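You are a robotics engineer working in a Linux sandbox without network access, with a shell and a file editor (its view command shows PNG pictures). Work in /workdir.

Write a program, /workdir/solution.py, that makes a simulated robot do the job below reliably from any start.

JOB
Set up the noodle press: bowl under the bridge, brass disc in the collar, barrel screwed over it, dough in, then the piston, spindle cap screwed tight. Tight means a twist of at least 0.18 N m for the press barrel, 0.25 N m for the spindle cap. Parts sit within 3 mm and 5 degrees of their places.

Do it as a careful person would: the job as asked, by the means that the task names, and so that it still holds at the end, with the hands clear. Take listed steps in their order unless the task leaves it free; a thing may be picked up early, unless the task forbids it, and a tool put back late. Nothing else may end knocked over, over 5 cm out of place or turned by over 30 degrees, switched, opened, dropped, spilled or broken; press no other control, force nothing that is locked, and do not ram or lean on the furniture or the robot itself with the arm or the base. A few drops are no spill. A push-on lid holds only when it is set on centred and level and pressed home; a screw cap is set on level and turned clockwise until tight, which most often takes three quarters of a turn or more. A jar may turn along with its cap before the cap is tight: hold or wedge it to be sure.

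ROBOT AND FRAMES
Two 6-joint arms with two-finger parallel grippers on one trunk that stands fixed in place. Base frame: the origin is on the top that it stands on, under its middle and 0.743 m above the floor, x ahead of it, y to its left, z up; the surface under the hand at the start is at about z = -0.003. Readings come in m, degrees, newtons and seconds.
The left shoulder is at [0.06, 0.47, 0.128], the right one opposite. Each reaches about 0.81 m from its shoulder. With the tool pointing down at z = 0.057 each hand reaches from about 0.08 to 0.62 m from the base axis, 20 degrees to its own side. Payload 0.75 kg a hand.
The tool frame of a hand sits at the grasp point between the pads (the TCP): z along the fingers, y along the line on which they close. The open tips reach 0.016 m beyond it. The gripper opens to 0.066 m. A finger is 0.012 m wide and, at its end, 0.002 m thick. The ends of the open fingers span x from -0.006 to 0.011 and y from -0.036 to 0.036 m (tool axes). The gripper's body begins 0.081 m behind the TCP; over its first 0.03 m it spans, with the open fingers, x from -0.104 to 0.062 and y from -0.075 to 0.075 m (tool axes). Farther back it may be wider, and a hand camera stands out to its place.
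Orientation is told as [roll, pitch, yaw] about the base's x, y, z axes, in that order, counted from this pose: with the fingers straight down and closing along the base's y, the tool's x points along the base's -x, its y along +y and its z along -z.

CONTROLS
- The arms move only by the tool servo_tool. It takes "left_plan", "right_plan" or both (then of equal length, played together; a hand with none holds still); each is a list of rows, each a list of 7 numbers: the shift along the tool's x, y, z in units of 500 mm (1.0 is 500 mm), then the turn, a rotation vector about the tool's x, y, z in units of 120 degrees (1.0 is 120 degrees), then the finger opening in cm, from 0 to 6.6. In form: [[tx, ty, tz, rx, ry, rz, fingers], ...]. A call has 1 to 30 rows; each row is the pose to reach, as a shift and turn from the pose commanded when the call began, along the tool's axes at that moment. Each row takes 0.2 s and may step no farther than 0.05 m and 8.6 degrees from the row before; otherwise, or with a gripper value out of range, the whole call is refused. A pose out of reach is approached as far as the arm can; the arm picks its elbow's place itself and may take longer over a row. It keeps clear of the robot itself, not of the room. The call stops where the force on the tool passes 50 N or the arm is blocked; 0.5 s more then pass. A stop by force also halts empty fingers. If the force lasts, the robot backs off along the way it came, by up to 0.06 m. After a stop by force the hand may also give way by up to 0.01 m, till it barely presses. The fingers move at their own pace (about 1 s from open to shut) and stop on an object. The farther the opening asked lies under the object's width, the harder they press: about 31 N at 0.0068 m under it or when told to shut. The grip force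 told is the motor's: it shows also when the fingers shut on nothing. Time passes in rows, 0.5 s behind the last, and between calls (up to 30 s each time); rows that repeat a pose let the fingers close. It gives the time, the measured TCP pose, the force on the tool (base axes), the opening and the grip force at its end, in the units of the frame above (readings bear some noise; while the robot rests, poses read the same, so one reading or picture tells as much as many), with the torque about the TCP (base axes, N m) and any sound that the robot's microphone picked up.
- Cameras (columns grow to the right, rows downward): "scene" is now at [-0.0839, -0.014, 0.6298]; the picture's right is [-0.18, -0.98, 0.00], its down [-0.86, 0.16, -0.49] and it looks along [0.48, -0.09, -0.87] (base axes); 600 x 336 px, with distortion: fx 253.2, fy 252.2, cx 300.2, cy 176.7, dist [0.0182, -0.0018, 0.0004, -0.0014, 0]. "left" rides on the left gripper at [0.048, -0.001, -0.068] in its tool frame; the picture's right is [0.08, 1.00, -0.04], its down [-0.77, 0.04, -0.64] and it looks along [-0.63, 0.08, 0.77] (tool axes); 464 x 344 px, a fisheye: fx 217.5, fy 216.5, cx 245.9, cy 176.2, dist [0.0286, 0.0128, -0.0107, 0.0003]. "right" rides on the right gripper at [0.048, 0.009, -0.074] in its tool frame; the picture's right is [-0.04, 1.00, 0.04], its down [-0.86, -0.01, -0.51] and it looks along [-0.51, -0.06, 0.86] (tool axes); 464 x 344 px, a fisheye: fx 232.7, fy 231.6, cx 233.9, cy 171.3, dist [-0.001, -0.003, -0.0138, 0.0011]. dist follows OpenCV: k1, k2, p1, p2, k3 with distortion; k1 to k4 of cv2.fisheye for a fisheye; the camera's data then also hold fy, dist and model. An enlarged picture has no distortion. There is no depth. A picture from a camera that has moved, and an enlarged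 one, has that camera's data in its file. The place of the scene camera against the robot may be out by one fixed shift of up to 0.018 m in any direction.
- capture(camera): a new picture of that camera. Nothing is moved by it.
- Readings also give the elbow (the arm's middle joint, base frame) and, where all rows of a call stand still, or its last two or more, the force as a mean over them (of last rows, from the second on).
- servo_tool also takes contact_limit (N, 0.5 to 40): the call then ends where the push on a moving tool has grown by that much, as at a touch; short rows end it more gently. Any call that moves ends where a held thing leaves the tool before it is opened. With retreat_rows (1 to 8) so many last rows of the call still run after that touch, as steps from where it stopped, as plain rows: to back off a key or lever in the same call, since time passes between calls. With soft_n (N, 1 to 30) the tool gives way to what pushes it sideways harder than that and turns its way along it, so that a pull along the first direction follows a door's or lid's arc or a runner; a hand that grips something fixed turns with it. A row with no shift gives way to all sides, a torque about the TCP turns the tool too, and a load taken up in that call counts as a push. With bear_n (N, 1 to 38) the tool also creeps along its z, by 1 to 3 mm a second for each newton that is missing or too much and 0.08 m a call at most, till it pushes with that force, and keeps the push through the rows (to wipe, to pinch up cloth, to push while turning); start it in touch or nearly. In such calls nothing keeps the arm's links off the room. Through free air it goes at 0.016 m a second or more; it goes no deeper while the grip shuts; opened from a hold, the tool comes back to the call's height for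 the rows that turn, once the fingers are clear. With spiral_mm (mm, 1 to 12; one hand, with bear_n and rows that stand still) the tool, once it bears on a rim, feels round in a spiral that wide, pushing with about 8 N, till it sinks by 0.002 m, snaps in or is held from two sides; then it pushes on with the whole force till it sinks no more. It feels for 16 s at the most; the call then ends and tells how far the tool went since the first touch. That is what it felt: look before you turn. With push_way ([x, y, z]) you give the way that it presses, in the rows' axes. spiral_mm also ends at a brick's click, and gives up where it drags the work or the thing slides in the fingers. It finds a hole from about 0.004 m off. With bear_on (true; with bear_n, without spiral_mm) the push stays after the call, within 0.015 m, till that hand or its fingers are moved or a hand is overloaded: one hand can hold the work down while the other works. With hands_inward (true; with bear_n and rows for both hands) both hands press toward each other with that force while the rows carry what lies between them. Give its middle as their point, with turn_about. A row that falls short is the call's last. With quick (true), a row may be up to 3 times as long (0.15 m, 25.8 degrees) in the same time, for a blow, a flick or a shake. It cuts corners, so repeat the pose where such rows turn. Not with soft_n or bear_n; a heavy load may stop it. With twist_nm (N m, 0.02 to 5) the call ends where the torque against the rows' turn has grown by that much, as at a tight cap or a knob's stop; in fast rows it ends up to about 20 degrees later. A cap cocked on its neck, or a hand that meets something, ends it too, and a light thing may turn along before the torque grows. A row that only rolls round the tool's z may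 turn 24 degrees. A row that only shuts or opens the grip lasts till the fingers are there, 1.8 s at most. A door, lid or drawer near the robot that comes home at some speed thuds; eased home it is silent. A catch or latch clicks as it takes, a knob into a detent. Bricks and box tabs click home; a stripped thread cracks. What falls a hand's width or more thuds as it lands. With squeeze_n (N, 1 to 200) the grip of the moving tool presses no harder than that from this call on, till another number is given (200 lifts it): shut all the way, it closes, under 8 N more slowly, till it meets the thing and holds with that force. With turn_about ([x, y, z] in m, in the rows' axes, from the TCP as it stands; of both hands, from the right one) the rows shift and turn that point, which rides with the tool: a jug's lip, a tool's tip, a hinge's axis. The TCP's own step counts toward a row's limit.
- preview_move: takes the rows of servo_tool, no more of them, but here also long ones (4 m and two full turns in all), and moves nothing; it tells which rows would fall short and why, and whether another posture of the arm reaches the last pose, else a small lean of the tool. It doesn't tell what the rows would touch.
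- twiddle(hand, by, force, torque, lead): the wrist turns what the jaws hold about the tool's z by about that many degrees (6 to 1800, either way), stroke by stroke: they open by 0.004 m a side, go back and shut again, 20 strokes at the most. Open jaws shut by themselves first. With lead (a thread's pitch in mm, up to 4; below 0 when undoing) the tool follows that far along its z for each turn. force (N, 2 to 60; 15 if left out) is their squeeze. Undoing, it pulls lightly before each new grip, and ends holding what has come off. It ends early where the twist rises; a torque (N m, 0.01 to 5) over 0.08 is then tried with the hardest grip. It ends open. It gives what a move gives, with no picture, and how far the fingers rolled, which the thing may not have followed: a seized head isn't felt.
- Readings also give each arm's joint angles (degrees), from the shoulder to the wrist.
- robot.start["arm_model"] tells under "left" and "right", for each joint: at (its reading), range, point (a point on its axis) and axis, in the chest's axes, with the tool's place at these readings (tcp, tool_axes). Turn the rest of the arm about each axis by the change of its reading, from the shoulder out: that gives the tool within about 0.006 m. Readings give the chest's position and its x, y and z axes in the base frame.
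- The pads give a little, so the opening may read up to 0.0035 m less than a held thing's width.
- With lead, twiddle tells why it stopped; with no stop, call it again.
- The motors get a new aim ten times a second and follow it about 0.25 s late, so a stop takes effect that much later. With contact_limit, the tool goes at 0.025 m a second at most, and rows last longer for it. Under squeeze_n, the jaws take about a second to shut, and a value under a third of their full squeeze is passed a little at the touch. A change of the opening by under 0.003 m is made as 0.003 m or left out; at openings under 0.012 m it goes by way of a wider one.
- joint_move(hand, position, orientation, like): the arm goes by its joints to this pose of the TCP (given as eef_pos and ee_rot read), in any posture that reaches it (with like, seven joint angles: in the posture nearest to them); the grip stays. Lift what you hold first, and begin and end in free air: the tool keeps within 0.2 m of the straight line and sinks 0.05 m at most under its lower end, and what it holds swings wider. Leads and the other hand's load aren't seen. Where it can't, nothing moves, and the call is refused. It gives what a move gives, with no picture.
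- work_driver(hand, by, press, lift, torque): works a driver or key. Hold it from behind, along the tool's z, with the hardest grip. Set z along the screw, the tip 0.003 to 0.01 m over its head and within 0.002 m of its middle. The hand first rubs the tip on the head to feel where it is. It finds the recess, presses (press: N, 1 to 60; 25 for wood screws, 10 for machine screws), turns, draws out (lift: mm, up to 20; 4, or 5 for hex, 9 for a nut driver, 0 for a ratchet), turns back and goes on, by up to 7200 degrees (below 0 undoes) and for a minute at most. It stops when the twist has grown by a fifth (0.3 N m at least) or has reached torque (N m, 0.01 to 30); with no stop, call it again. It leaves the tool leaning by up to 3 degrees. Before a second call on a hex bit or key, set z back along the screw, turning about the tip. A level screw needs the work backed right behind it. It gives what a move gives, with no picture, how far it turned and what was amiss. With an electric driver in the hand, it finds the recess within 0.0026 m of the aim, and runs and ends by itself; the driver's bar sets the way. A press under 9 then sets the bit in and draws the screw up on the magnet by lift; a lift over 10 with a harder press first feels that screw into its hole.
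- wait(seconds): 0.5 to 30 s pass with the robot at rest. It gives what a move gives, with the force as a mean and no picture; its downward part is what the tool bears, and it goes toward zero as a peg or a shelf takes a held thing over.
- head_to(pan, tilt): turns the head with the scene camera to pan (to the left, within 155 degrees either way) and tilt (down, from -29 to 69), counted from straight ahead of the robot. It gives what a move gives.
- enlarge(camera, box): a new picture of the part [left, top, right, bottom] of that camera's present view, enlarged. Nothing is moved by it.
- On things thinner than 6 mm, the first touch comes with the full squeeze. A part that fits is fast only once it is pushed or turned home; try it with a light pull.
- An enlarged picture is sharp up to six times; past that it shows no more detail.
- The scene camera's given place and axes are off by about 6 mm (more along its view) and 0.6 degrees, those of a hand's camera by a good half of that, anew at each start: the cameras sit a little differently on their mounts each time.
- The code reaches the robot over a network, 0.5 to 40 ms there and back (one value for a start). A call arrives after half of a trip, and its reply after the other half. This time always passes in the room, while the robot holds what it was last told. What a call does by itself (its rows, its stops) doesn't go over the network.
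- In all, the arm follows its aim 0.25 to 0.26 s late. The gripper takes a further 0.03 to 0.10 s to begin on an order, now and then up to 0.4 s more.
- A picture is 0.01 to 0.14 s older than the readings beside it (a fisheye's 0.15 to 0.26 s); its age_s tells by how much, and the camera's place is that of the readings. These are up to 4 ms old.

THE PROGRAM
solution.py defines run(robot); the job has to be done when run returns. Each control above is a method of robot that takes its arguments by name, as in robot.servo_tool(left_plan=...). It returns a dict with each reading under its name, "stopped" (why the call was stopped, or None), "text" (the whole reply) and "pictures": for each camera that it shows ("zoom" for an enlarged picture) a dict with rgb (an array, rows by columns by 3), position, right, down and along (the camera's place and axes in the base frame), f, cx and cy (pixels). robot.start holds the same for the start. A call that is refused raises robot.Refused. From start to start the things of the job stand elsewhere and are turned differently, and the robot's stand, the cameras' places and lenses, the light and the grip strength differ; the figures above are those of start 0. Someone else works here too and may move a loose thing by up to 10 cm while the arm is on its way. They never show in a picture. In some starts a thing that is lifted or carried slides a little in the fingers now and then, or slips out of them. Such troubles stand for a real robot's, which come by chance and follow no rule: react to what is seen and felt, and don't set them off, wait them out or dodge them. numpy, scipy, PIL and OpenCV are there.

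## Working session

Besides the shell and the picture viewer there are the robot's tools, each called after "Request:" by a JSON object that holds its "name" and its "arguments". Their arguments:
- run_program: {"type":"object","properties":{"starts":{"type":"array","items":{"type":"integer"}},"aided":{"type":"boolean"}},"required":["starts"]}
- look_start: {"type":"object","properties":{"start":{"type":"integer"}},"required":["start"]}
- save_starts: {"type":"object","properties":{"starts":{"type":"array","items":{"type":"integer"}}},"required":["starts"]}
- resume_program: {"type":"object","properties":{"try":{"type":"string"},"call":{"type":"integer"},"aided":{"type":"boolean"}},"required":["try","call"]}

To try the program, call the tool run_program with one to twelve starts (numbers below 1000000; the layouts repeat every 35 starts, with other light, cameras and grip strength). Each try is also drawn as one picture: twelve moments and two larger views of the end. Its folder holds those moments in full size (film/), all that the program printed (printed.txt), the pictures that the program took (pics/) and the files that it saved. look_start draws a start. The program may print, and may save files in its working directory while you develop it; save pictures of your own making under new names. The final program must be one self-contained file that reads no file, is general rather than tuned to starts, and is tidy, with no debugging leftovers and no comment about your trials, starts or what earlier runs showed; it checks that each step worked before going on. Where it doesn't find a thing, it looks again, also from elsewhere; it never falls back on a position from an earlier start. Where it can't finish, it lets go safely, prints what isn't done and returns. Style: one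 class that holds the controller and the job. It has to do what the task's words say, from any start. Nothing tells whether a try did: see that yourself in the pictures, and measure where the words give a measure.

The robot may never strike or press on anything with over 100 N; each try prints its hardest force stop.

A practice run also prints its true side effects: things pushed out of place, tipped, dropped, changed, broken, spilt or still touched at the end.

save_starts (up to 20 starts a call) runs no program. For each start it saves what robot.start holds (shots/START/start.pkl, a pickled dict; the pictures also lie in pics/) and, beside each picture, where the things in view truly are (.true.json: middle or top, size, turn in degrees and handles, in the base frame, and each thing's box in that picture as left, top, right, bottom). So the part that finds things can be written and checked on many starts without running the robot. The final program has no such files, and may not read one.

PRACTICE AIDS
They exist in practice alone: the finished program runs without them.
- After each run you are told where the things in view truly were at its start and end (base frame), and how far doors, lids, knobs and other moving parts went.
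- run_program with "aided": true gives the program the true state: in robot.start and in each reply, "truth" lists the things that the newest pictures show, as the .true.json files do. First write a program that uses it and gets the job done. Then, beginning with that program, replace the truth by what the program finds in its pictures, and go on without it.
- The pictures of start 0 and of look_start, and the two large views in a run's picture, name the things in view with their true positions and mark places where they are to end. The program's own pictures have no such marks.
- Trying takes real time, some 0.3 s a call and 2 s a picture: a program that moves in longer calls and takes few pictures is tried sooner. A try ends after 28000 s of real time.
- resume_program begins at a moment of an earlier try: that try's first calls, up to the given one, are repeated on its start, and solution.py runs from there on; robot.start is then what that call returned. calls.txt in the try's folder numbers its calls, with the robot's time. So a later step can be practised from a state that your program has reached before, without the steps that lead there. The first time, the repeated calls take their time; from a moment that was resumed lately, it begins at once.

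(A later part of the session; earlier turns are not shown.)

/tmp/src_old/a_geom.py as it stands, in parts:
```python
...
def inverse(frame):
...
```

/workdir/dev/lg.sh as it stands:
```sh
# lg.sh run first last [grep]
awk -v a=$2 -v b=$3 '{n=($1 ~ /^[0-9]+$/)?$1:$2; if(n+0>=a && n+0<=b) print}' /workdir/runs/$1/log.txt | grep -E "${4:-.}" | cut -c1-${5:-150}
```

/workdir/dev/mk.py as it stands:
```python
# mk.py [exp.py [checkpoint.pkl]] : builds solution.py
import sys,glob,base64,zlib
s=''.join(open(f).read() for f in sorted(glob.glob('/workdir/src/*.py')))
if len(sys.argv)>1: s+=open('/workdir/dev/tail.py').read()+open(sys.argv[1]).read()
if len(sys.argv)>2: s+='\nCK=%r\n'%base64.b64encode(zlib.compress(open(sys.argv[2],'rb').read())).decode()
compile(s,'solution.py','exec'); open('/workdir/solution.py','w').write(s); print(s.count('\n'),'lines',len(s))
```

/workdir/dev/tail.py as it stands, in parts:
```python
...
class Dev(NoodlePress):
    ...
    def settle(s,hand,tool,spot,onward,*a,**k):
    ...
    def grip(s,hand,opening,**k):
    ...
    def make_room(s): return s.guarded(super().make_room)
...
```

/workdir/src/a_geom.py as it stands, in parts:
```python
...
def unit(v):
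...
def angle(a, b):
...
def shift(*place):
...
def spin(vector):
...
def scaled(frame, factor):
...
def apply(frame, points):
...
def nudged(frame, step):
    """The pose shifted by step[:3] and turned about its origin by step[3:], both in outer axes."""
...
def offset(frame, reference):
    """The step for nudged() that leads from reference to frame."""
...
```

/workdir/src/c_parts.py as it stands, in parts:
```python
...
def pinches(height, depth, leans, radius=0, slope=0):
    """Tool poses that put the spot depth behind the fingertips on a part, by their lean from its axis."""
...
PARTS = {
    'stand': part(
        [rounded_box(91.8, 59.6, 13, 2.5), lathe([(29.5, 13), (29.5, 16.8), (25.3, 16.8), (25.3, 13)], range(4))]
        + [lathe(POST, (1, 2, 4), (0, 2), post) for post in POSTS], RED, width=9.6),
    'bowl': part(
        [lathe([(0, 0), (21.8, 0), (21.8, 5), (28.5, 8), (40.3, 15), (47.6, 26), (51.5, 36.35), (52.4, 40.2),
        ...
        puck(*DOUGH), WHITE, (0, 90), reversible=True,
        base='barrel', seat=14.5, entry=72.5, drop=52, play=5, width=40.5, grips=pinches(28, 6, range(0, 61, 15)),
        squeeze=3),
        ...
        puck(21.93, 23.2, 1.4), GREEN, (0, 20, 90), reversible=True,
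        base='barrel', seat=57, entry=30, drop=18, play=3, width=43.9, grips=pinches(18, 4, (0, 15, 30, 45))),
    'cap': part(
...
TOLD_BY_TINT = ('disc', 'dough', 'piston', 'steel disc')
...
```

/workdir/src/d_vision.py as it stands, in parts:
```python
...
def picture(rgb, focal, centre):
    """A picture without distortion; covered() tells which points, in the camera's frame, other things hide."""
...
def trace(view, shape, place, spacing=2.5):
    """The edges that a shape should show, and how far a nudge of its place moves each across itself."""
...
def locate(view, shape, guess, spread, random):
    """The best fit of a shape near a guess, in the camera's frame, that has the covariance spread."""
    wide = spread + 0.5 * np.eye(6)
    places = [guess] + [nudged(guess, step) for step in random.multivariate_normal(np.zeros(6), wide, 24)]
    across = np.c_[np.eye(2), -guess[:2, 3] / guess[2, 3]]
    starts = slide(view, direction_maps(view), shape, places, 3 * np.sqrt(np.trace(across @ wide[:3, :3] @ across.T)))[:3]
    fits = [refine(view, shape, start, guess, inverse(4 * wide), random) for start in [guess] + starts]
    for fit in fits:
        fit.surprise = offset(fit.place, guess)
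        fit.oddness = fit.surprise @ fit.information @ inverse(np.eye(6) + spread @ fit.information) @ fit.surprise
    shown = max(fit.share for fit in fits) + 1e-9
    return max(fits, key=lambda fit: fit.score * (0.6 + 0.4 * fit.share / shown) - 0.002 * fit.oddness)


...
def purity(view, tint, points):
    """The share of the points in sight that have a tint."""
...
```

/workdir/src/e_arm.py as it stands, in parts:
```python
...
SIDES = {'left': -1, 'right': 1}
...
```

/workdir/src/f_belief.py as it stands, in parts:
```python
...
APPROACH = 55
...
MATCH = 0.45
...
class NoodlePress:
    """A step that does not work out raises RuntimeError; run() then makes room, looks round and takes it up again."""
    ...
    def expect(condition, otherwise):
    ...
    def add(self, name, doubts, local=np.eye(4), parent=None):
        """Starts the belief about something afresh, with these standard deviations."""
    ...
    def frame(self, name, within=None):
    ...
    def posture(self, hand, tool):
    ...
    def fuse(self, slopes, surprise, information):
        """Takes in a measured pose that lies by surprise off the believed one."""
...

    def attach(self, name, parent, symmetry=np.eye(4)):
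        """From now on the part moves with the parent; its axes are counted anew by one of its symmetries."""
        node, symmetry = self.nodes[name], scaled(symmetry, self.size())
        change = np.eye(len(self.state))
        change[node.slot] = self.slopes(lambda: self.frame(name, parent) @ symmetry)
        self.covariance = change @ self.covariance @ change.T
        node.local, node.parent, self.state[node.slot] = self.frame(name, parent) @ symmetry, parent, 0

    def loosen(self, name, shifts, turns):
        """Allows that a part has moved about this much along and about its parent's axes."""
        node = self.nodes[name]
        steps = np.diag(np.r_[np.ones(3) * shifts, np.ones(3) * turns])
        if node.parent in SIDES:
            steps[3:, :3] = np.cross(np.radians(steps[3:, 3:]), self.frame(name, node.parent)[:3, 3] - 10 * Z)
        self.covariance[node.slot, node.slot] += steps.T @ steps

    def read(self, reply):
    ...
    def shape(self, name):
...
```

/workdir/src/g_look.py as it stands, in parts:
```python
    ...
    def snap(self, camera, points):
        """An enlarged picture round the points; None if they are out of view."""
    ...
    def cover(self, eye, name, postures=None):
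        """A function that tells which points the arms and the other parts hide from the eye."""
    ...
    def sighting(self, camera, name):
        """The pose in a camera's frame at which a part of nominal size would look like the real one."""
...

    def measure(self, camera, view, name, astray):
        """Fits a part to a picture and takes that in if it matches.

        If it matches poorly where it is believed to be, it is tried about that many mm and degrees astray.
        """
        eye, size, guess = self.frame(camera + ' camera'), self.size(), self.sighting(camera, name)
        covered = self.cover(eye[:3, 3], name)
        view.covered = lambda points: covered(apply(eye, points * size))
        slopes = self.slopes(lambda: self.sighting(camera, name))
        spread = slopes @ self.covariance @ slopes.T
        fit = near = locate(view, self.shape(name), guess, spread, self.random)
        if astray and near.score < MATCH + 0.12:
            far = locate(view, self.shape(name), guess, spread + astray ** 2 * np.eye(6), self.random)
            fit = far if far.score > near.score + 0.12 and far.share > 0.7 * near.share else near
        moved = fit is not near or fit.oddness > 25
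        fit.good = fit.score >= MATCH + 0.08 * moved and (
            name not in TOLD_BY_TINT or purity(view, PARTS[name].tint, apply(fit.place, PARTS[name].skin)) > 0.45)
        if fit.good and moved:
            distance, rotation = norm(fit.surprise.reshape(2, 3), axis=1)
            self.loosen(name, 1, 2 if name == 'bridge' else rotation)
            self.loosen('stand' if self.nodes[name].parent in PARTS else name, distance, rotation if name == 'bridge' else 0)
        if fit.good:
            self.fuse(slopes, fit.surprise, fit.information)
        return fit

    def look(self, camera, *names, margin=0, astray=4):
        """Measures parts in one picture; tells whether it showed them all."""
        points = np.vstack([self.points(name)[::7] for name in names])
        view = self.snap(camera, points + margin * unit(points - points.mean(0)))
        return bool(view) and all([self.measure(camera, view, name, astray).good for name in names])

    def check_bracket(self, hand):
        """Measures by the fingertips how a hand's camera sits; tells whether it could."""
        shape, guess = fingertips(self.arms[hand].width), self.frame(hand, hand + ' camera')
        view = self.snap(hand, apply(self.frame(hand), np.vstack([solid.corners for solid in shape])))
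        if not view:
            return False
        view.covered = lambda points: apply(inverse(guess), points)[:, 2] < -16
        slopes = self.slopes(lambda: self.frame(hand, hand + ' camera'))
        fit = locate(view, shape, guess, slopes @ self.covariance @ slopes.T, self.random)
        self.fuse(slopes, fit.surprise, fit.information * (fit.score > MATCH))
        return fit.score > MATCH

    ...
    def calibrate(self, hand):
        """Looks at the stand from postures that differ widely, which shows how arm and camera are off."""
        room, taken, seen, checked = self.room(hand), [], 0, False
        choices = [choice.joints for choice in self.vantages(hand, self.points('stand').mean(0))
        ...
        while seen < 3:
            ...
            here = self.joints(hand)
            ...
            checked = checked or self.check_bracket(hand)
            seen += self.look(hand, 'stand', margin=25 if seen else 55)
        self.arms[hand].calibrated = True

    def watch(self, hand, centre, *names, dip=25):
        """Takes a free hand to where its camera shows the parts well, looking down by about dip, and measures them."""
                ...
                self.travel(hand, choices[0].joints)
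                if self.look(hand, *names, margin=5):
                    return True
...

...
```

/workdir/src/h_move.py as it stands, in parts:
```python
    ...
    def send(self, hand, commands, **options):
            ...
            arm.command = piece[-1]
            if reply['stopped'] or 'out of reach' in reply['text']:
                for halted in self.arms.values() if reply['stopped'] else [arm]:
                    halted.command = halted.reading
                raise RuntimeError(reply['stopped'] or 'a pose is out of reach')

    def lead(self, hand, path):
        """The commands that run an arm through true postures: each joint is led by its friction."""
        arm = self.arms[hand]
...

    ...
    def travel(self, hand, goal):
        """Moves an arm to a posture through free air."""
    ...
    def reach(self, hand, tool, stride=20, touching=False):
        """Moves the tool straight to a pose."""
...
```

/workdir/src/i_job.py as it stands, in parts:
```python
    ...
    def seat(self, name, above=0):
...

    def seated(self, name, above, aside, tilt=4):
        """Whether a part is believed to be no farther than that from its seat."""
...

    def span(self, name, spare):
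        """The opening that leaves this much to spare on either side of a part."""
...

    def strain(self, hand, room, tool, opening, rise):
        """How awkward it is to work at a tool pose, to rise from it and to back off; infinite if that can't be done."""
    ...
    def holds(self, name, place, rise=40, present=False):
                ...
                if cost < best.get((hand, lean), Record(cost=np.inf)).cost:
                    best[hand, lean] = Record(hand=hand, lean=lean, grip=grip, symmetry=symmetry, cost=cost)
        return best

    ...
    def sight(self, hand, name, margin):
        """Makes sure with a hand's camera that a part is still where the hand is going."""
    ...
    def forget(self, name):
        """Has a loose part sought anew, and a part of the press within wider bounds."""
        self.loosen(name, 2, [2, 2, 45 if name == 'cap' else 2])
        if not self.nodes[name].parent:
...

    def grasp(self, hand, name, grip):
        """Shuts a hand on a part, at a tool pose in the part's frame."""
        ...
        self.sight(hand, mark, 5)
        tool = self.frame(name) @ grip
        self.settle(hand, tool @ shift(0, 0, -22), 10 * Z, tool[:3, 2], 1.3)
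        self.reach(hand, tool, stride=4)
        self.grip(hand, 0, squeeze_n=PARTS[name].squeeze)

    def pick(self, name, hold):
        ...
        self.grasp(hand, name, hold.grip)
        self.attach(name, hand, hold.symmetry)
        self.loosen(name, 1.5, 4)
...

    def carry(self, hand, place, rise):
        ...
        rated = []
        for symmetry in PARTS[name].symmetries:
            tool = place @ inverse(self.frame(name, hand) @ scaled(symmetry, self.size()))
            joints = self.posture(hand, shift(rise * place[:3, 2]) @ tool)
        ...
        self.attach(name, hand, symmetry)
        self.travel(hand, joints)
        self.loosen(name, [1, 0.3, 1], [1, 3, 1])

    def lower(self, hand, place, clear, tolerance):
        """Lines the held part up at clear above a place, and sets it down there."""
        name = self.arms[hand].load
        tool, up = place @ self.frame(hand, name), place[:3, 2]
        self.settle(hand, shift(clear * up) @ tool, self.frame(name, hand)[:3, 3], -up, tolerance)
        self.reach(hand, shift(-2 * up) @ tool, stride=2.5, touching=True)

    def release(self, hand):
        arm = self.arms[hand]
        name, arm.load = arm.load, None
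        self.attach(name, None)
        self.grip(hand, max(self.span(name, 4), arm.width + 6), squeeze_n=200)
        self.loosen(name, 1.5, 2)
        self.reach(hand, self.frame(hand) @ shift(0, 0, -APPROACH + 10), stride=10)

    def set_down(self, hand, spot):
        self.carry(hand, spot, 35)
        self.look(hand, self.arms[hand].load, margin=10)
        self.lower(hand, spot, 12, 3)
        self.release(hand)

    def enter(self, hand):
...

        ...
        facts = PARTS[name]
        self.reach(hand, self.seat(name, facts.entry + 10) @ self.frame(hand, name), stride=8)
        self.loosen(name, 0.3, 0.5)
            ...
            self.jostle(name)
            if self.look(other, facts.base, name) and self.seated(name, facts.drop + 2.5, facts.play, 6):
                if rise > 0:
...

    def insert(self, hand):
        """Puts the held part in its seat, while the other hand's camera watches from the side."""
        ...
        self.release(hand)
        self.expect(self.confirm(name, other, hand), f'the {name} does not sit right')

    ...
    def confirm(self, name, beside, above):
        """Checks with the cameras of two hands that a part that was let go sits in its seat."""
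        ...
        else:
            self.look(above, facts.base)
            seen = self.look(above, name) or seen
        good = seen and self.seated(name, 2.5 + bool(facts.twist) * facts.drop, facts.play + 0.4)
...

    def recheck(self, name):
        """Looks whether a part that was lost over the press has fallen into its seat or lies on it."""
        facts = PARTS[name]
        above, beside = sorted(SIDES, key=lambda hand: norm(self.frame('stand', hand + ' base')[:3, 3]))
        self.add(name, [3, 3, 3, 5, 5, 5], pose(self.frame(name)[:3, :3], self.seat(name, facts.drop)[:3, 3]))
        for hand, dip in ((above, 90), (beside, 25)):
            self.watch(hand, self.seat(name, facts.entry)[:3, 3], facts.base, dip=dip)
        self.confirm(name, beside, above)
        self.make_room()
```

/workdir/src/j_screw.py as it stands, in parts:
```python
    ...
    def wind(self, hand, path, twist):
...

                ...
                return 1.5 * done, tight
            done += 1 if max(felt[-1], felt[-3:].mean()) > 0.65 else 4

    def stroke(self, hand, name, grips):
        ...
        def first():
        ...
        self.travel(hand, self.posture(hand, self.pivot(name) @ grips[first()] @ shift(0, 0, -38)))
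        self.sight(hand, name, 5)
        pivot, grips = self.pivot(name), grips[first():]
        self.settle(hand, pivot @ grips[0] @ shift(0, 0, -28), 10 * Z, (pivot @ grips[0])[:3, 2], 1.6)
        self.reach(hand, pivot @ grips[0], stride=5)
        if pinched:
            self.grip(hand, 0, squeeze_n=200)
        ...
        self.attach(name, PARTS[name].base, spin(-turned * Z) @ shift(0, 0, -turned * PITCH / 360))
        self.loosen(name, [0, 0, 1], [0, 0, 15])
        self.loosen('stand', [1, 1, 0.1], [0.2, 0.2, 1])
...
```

```bash
cd /workdir && cat dev/rep.py; cat > /tmp/e1.py <<'E'
import sys; sys.path.insert(0,'/workdir/dev'); from ed import *
# parts
sub('c',"drop=52, play=5, width=40.5, grips=pinches(28, 6,","drop=54, play=5, width=40.5, grips=pinches(31, 6,")
sub('c',"entry=30, drop=18,","entry=30, drop=20,")
# locate: more samples when the turn is in much doubt
sub('d',"""    places = [guess] + [nudged(guess, step) for step in random.multivariate_normal(np.zeros(6), wide, 24)]
""","""    count = min(24 + int(np.trace(spread[3:, 3:]) / 12), 160)
    places = [guess] + [nudged(guess, step) for step in random.multivariate_normal(np.zeros(6), wide, count)]
""")
# attach
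cut('f',"    def attach(","    def loosen(",'''    def attach(self, name, parent, move=np.eye(4)):
        """From now on the part goes with the parent, after a move in its own axes."""
        node, change = self.nodes[name], np.eye(len(self.state))
        change[node.slot] = self.slopes(lambda: self.frame(name, parent) @ move)
        self.covariance = change @ self.covariance @ change.T
        node.local, node.parent, self.state[node.slot] = self.frame(name, parent) @ move, parent, 0

''')
cut('g',"    def measure(","    def check_bracket(",'''    def measure(self, camera, view, name, astray):
        """Fits a part to a picture and takes that in if it matches.

        If it is in plain view and yet matches poorly, it is tried about that many mm and degrees astray.
        A part of the press strays only as the stand slides.
        """
        eye, size, guess = self.frame(camera + ' camera'), self.size(), self.sighting(camera, name)
        covered = self.cover(eye[:3, 3], name)
        view.covered = lambda points: covered(apply(eye, points * size))
        slopes = self.slopes(lambda: self.sighting(camera, name))
        spread = slopes @ self.covariance @ slopes.T
        mover = 'stand' if self.nodes[name].parent in PARTS else name
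        freedom = np.array([1, 1, 0.1, 0.2, 0.2, 1]) if mover == 'stand' else np.ones(6)
        fit = near = locate(view, self.shape(name), guess, spread, self.random)
        if astray and near.score < MATCH + 0.12 and near.share > 0.3:
            ways = np.kron(np.eye(2), eye[:3, :3].T) * freedom * astray
            far = locate(view, self.shape(name), guess, spread + ways @ ways.T, self.random)
            fit = far if far.score > near.score + 0.12 and far.share > 0.7 * near.share and far.oddness < 25 else near
        moved = fit is not near or fit.oddness > 25
        fit.good = fit.score >= MATCH + 0.08 * moved and fit.share > 0.3 * moved and (
            name not in TOLD_BY_TINT or purity(view, PARTS[name].tint, apply(fit.place, PARTS[name].skin)) > 0.45)
        if fit.good and moved:
            distance, rotation = norm(fit.surprise.reshape(2, 3), axis=1)
            self.loosen(name, 1, 2)
            self.loosen(mover, distance * freedom[:3], rotation * freedom[3:] * (name in (mover, 'bridge')))
        if fit.good:
            self.fuse(slopes, fit.surprise, fit.information)
        return fit

    def look(self, camera, *names, margin=0, astray=4):
        """Measures parts in one picture; tells which of them it showed."""
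        points = np.vstack([self.points(name)[::7] for name in names])
        view = self.snap(camera, points + margin * unit(points - points.mean(0)))
        return [name for name in names if view and self.measure(camera, view, name, astray).good]

''')
sub('g',"seen += self.look(hand, 'stand', margin=25 if seen else 55)","seen += len(self.look(hand, 'stand', margin=25 if seen else 55))")
sub('g',"if self.look(hand, *names, margin=5):","if len(self.look(hand, *names, margin=5)) == len(names):")
# send
cut('h',"            if reply['stopped'] or 'out of reach'","    def lead(",'''            if reply['stopped'] or 'out of reach' in reply['text']:
                for halted in self.arms.values() if reply['stopped'] else [arm]:
                    halted.command = halted.reading
            self.expect(not reply['stopped'], reply['stopped'])
            self.expect(np.abs(arm.reading - piece[-1]).max() < 12, 'a pose was not reached')

''')
# job
cut('i',"    def seated(","    def span(",'''    def alike(self, name, place):
        """The poses of a part that are as good as this one."""
        return [place @ scaled(symmetry, self.size()) for symmetry in PARTS[name].symmetries]

    def seated(self, name, above, aside, tilt=4):
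        """Whether a part is believed to be no farther than that from its seat."""
        return any(-4 < place[2, 3] < above and norm(place[:2, 3]) < aside and angle(place[:3, 2], Z) < tilt
                   for place in self.alike(name, inverse(self.seat(name)) @ self.frame(name)))

    def aims(self, hand, place):
        """The tool poses that put the held part at a place, the one with the least turn first."""
        name, here = self.arms[hand].load, self.frame(hand)
        return sorted((goal @ self.frame(hand, name) for goal in self.alike(name, place)),
                      key=lambda tool: norm(offset(tool, here)[3:]))

''')
sub('i',"grip=grip, symmetry=symmetry, cost=cost)","grip=grip, cost=cost)")
sub('i',"self.attach(name, hand, hold.symmetry)","self.attach(name, hand)")
cut('i',"        for symmetry in PARTS[name].symmetries:\n            tool = place","        self.travel(hand, joints)",'''        for tool in self.aims(hand, place):
            joints = self.posture(hand, shift(rise * place[:3, 2]) @ tool)
            rated.append((self.strain(hand, room, shift(0, 0, 4) @ tool, self.span(name, 4), rise - 4)
                          + np.abs(joints - here).max() / 200, joints))
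        cost, joints = min(rated, key=lambda item: item[0])
        self.expect(cost < np.inf, f'the {name} is held awkwardly')
''')
sub('i',"""        name = self.arms[hand].load
        tool, up = place @ self.frame(hand, name), place[:3, 2]
        self.settle(hand, shift(clear * up) @ tool, self.frame(name, hand)[:3, 3], -up, tolerance)
""","""        tool, up = self.aims(hand, place)[0], place[:3, 2]
        self.settle(hand, shift(clear * up) @ tool, apply(inverse(tool), place[:3, 3]), -up, tolerance)
""")
cut('i',"    def release(","    def set_down(",'''    def release(self, hand):
        """Lets go and backs off. Fingers that can't open give way first, or they would lift what hems them in."""
        arm = self.arms[hand]
        name, arm.load = arm.load, None
        self.attach(name, None)
        self.loosen(name, 1.5, 2)
        self.grip(hand, max(self.span(name, 4), arm.width + 6), squeeze_n=200)
        if arm.width < arm.opening - 3:
            self.grip(hand, arm.width - 4, squeeze_n=PARTS[name].squeeze)
        self.reach(hand, self.frame(hand) @ shift(0, 0, -APPROACH + 10), stride=10)

''')
sub('i',"self.reach(hand, self.seat(name, facts.entry + 10) @ self.frame(hand, name), stride=8)","self.reach(hand, self.aims(hand, self.seat(name, facts.entry + 10))[0], stride=8)")
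sub('i',"if self.look(other, facts.base, name) and self.seated(","if name in self.look(other, facts.base, name) and self.seated(")
sub('i',"            self.look(above, facts.base)\n","            self.look(above, facts.base, astray=0)\n")
sub('j',"done += 1 if max(felt[-1], felt[-3:].mean()) > 0.65 else 4","done += 1 if done < 4 or max(felt[-1], felt[-3:].mean()) > 0.65 else 4")
E
python3 /tmp/e1.py && python3 dev/mk.py dev/full.py; sh dev/lg.sh 027_start6 383 399 . 150; grep -h " grip " runs/027*/log.txt | awk '$4>0 {d=$6-$4; if ($4<=66 && (d<-1.2)) print}' | head -20
```

```text
# replay of recorded fits: narrow against wide
import sys,glob,pickle
exec(''.join(open(f).read() for f in sorted(glob.glob(sys.argv[1]+'/*.py')))+open('dev/tail.py').read())
for run in sys.argv[2:]:
  F=pickle.load(open(f'runs/{run}/fits.pkl','rb')); ZF=sorted(glob.glob(f'runs/{run}/pics/*_zoom.png'),key=lambda f:int(f.split('/')[-1].split('_')[0]))
  for f in F:
    if f['fit']['oddness']<12 or f['n']>660 or f['name']=='steel disc': continue
    s=NoodlePress.__new__(NoodlePress); vars(s).update(pickle.loads(f['snap']))
    view=picture(cv2.imread(ZF[f['z']])[...,::-1].copy(),f['focal'],f['centre']); eye=s.frame(f['camera']+' camera'); cov=s.cover(eye[:3,3],f['name']); view.covered=lambda p:cov(apply(eye,p*s.size()))
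    n=refine(view,s.shape(f['name']),f['guess'],f['guess'],inverse(4*f['spread']+np.eye(6)),np.random.default_rng(0)); u=offset(n.place,f['guess'])
    odd=u@n.information@inverse(np.eye(6)+f['spread']@n.information)@u; d=norm(offset(n.place,f['fit']['place']))
    if d>2: print(run[-2:],f['n'],f['camera'],f['name'],f['parent'],f"narrow {n.score:.2f} odd {odd:.0f} | chosen {f['fit']['score']:.2f} sh {f['fit']['share']:.2f} odd {f['fit']['oddness']:.0f} d {d:.0f}")
1521 lines 82719
 383 move left n3 t533.4 [1. -1. -21.] miss [-0.5 -0.5 -0.8 0.1 0.4 0.1] F [0. -0. 2.] w 36.3
 384 look left barrel sc 0.75 sh 0.73 odd 3 [-0.1 -0.5 0.5 0.6 0.3 -0.2] err [-1.9 3.2 -0.5] tilt 0.4/1
 384 look left dough sc 0.73 sh 0.89 odd 0 [0. 0. -0. -0. 0.6 -0.7] err [-1.2 3.6 -0.3] tilt 0.4/1
 385 look right barrel sc 0.74 sh 0.90 odd 1 [-0.2 0.3 -0.2 -0.1 -0.1 -0.1] err [-1.9 3.2 -0.4] tilt 0.5/1
 385 look right dough sc 0.77 sh 0.84 odd 1 [-0.3 -0. -0.3 0.1 -0.3 -0.1] err [-1.2 3.5 -0.3] tilt 0.5/1
 386 move left n7 t536.9 [1. -0. -5.] miss [0.3 0.4 0.3 -0.4 -0.4 -0.5] F [0. -0. 2.] w 36.3
 386 settled in 1 [0.5 0.2 0.2 -0.4 -0.4 -0.5]
 387 move left n12 t540.1 [0. -1. -28.] miss [-0.1 0.4 0.3 0.2 0.1 0.2] F [0. 0. 2.] w 36.3
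 388 look right barrel sc 0.74 sh 0.81 odd 0 [-0.1 0.2 -0.1 -0.1 -0.2 -0.2] err [-1.9 3.2 -0.3] tilt 0.6/1
 388 look right dough sc 0.76 sh 0.51 odd 0 [0.1 0.1 0.1 -0.2 0.1 -0.1] err [-1.3 3.8 0.] tilt 0.5/1
= 388 seated dough True [0.5 -0.1 51.3] 0.3
 389 grip left 49.3 -> 40.7 0.1
 390 move left n5 t548.4 [-0. 0. 45.] miss [0.2 1.2 -4.2 1. 0.6 0.2] F [0. -2. -12.] w 40.7
 391 look right barrel BAD 0.14 sh 0.85 odd 5 [-0.1 -1.1 -0.2 0.7 -0.5 0.7] err [-1.9 1.2 -41.4] tilt 0.6/1
 392 look right dough BAD 0.46 sh 0.71 odd 54 [8.6 5.1 -0.3 0.3 -8. -1.9] err [-0.3 -0.2 10.] tilt 0.5/1
 393 move left n17 t553.8 [-60. -18. 38.] miss [-0.3 -0.9 3. -0.3 -0.8 0.2] F [-0. 3. -5.] w 65.7
 394 look left barrel BAD 0.14 sh 0.84 odd 15 [-6.7 2. 3.5 -1.4 -1.7 -0.8] err [130.1 63.2 70.6] tilt 0.6/26
 394 look left dough BAD 0.15 sh 0.90 odd 1 [-0.6 -1.5 1.3 0.3 0.2 -0.1] err [129.2 64.2 70.7] tilt 0.6/26
 396 move left n33 t562.9 [120. 41. 2.] miss [1.6 -2.8 -6.6 0.6 0.8 -0.2] F [-5. 4. -2.] w 65.7
 397 look left barrel BAD 0.13 sh 0.88 odd 4 [1. -3.4 -0.5 0.9 0.2 0.9] err [130.1 63.2 70.6] tilt 0.6/26
 397 look left dough BAD 0.17 sh 0.84 odd 20 [-3.1 5.9 6.5 2.3 1.3 -1.7] err [129.2 64.2 70.7] tilt 0.6/26
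 398 move left n7 t566.5 [-28. 15. 17.] miss [-2. -0.2 1.3 -0.3 -0.4 -0.] F [5. -3. 4.] w 65.7
 399 look left barrel BAD 0.18 sh 0.93 odd 38 [21.3 13.9 8.2 -8.3 -2.6 4.] err [130.1 63.2 70.6] tilt 0.6/26
 399 look left dough BAD 0.13 sh 0.50 odd 0 [1.6 -0.5 0.7 0.4 1.2 1.5] err [129.2 64.2 70.7] tilt 0.6/26
== 399 t566.5 SETBACK the dough does not sit right insert expect
 428 grip left 46.6 -> 39.5 0.0
 389 grip left 49.3 -> 40.7 0.1
 432 grip left 47.4 -> 38.9 0.1
```

```bash
cd /workdir && cat > /tmp/e2.py <<'E'
import sys; sys.path.insert(0,'/workdir/dev'); from ed import *
sub('g',"            self.loosen(name, 1, 2)\n","            self.loosen(name, 1, [2, 2, rotation if name == 'cap' else 2])\n")
E
python3 /tmp/e2.py; cat > dev/yaw.py <<'E'
import sys,glob,pickle
exec(''.join(open(f).read() for f in sorted(glob.glob('src/*.py')))+open('dev/tail.py').read())
sys.path.insert(0,'dev'); from mont import mont
ims=[];lab=[]
for run in sys.argv[1:]:
  F=pickle.load(open(f'runs/{run}/fits.pkl','rb')); ZF=sorted(glob.glob(f'runs/{run}/pics/*_zoom.png'),key=lambda f:int(f.split('/')[-1].split('_')[0]))
  for f in F:
    if f['name']!='cap' or f['parent']!='barrel': continue
    s=NoodlePress.__new__(NoodlePress); vars(s).update(pickle.loads(f['snap']))
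    im=cv2.imread(ZF[f['z']]); view=picture(im[...,::-1].copy(),f['focal'],f['centre']); eye=s.frame(f['camera']+' camera'); cov=s.cover(eye[:3,3],f['name']); view.covered=lambda p:cov(apply(eye,p*s.size()))
    out=[]; t=time.time()
    for k in range(4):
        g=f['guess']@spin(45*k*Z); ax=np.r_[0,0,0,g[:3,2]]*45
        fit=locate(view,s.shape('cap'),g,f['spread']+np.outer(ax,ax),np.random.default_rng(k))
        r=inverse(f['guess'])@fit.place; out.append(f"{np.degrees(np.arctan2(r[1,0],r[0,0]))%180:.0f}:{fit.score:.2f}")
    print(run,f['n'],f"was {f['fit']['score']:.2f}",*out,f'{(time.time()-t)/4:.1f}s')
E
python3 dev/yaw.py 026_start1 027_start13 027_start15 027_start35
```

```text
026_start1 496 was 0.57 180:0.57 180:0.57 180:0.56 180:0.57 1.2s
026_start1 526 was 0.64 29:0.64 29:0.63 29:0.64 29:0.64 1.2s
026_start1 529 was 0.64 0:0.64 0:0.64 0:0.63 0:0.63 1.2s
026_start1 553 was 0.62 28:0.63 28:0.63 28:0.63 28:0.63 1.2s
026_start1 556 was 0.60 0:0.60 0:0.60 0:0.60 0:0.60 1.2s
026_start1 581 was 0.41 23:0.63 23:0.63 23:0.63 23:0.63 1.2s
026_start1 584 was 0.62 23:0.62 23:0.62 23:0.62 23:0.62 1.2s
026_start1 607 was 0.42 33:0.55 33:0.62 47:0.50 37:0.50 1.2s
026_start1 610 was 0.47 33:0.63 33:0.62 32:0.56 33:0.40 1.2s
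026_start1 620 was 0.63 6:0.63 6:0.63 6:0.63 6:0.63 1.2s
026_start1 624 was 0.47 7:0.47 50:0.47 99:0.46 137:0.47 1.1s
027_start13 556 was 0.66 179:0.66 179:0.65 179:0.48 179:0.66 1.2s
027_start13 604 was 0.66 175:0.66 175:0.66 175:0.66 175:0.66 1.2s
027_start13 607 was 0.64 0:0.64 0:0.64 0:0.63 0:0.63 1.3s
027_start13 650 was 0.67 0:0.67 0:0.67 0:0.67 0:0.68 1.2s
027_start13 653 was 0.65 0:0.65 0:0.65 0:0.65 0:0.65 1.3s
027_start13 697 was 0.68 177:0.66 177:0.66 177:0.66 177:0.69 1.2s
027_start13 700 was 0.63 180:0.63 180:0.63 180:0.63 180:0.63 1.2s
027_start13 743 was 0.68 177:0.68 177:0.68 177:0.69 177:0.69 1.1s
027_start13 746 was 0.63 180:0.63 180:0.63 180:0.63 180:0.63 1.2s
027_start13 776 was 0.52 3:0.52 2:0.52 2:0.52 3:0.52 1.2s
027_start13 780 was 0.51 179:0.51 47:0.51 89:0.51 135:0.51 1.1s
027_start15 609 was 0.50 79:0.62 79:0.62 79:0.62 79:0.62 1.2s
027_start15 690 was 0.50 35:0.68 35:0.68 35:0.68 35:0.68 1.2s
027_start15 693 was 0.43 28:0.56 28:0.56 28:0.56 28:0.57 1.3s
027_start15 710 was 0.51 29:0.56 29:0.56 29:0.55 29:0.55 1.2s
027_start15 761 was 0.70 175:0.70 175:0.70 175:0.70 175:0.70 1.2s
027_start15 764 was 0.60 0:0.60 0:0.60 0:0.60 0:0.60 1.3s
027_start15 810 was 0.65 2:0.65 2:0.66 2:0.65 2:0.65 1.3s
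027_start15 813 was 0.61 180:0.61 180:0.61 0:0.61 180:0.61 1.2s
027_start15 838 was 0.57 6:0.56 6:0.57 6:0.57 6:0.57 1.3s
027_start15 842 was 0.57 179:0.57 179:0.57 179:0.56 179:0.56 1.2s
027_start35 661 was 0.64 180:0.64 180:0.64 180:0.64 180:0.63 1.4s
027_start35 707 was 0.61 177:0.61 177:0.61 177:0.61 177:0.61 1.2s
027_start35 710 was 0.60 0:0.60 0:0.60 0:0.60 0:0.60 1.2s
027_start35 754 was 0.60 3:0.60 3:0.60 3:0.60 3:0.60 1.3s
027_start35 757 was 0.64 0:0.64 0:0.64 0:0.64 0:0.64 1.3s
027_start35 800 was 0.62 174:0.61 174:0.61 174:0.62 174:0.62 1.2s
027_start35 803 was 0.63 0:0.63 0:0.63 0:0.63 0:0.63 1.2s
027_start35 846 was 0.60 178:0.60 178:0.60 178:0.60 178:0.60 1.3s
027_start35 849 was 0.62 0:0.62 0:0.62 0:0.62 0:0.62 1.2s
027_start35 887 was 0.61 4:0.62 4:0.62 4:0.61 3:0.62 1.2s
027_start35 891 was 0.52 179:0.52 45:0.52 90:0.53 135:0.52 1.2s
```

```bash
cd /workdir && cat > /tmp/e3.py <<'E'
import sys; sys.path.insert(0,'/workdir/dev'); from ed import *
sub('i',"""        tool = self.frame(name) @ grip
        self.settle(hand, tool @ shift(0, 0, -22), 10 * Z, tool[:3, 2], 1.3)
        self.reach(hand, tool, stride=4)
        self.grip(hand, 0,""","""        self.approach(hand, self.frame(name) @ grip, 22, 1.3)
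        self.grip(hand, 0,""")
sub('i',"    def grasp(",'''    def approach(self, hand, tool, distance, tolerance):
        """Lines the open fingers up at a distance from a tool pose, and slides them forward into it."""
        self.settle(hand, tool @ shift(0, 0, -distance), 10 * Z, tool[:3, 2], tolerance)
        self.reach(hand, tool, stride=4)
        self.expect(offset(tool, self.frame(hand))[:3] @ tool[:3, 2] < 6, 'the fingers have met something')

    def grasp(''')
sub('j',"""        self.settle(hand, pivot @ grips[0] @ shift(0, 0, -28), 10 * Z, (pivot @ grips[0])[:3, 2], 1.6)
        self.reach(hand, pivot @ grips[0], stride=5)
""","""        self.approach(hand, pivot @ grips[0], 28, 1.6)
""")
sub('j',"        self.sight(hand, name, 5)\n","        self.loosen(name, 0, [0, 0, 0 if pinched else 45])\n        self.sight(hand, name, 5)\n")
sub('j',"self.loosen(name, [0, 0, 1], [0, 0, 15])","self.loosen(name, [0, 0, 1], [0, 0, 0 if pinched else 30])")
sub('i',"self.loosen(name, 2, [2, 2, 45 if name == 'cap' else 2])","self.loosen(name, 2, 2)")
sub('i',"        self.expect(self.confirm(name, other, hand), f'the {name} does not sit right')","        good = self.confirm(name, other, hand) or facts.twist and self.recheck(name)\n        self.expect(good, f'the {name} does not sit right')")
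cut('i',"    def recheck(",None,'''    def recheck(self, name):
        """Looks afresh whether a part that was let go or lost over the press is in its seat or lies on it."""
        facts = PARTS[name]
        self.make_room()
        above, beside = sorted(SIDES, key=lambda hand: norm(self.frame('stand', hand + ' base')[:3, 3]))
        self.add(name, [3, 3, 3, 5, 5, 45], self.seat(name, facts.drop))
        for hand, dip in ((above, 45 if facts.twist else 90), (beside, 25)):
            self.watch(hand, self.seat(name, facts.entry)[:3, 3], facts.base, dip=dip)
        good = self.confirm(name, beside, above)
        self.make_room()
        return good
''')
E
python3 /tmp/e3.py && python3 dev/mk.py dev/full.py && nproc
```

```text
1528 lines 83109
2
```

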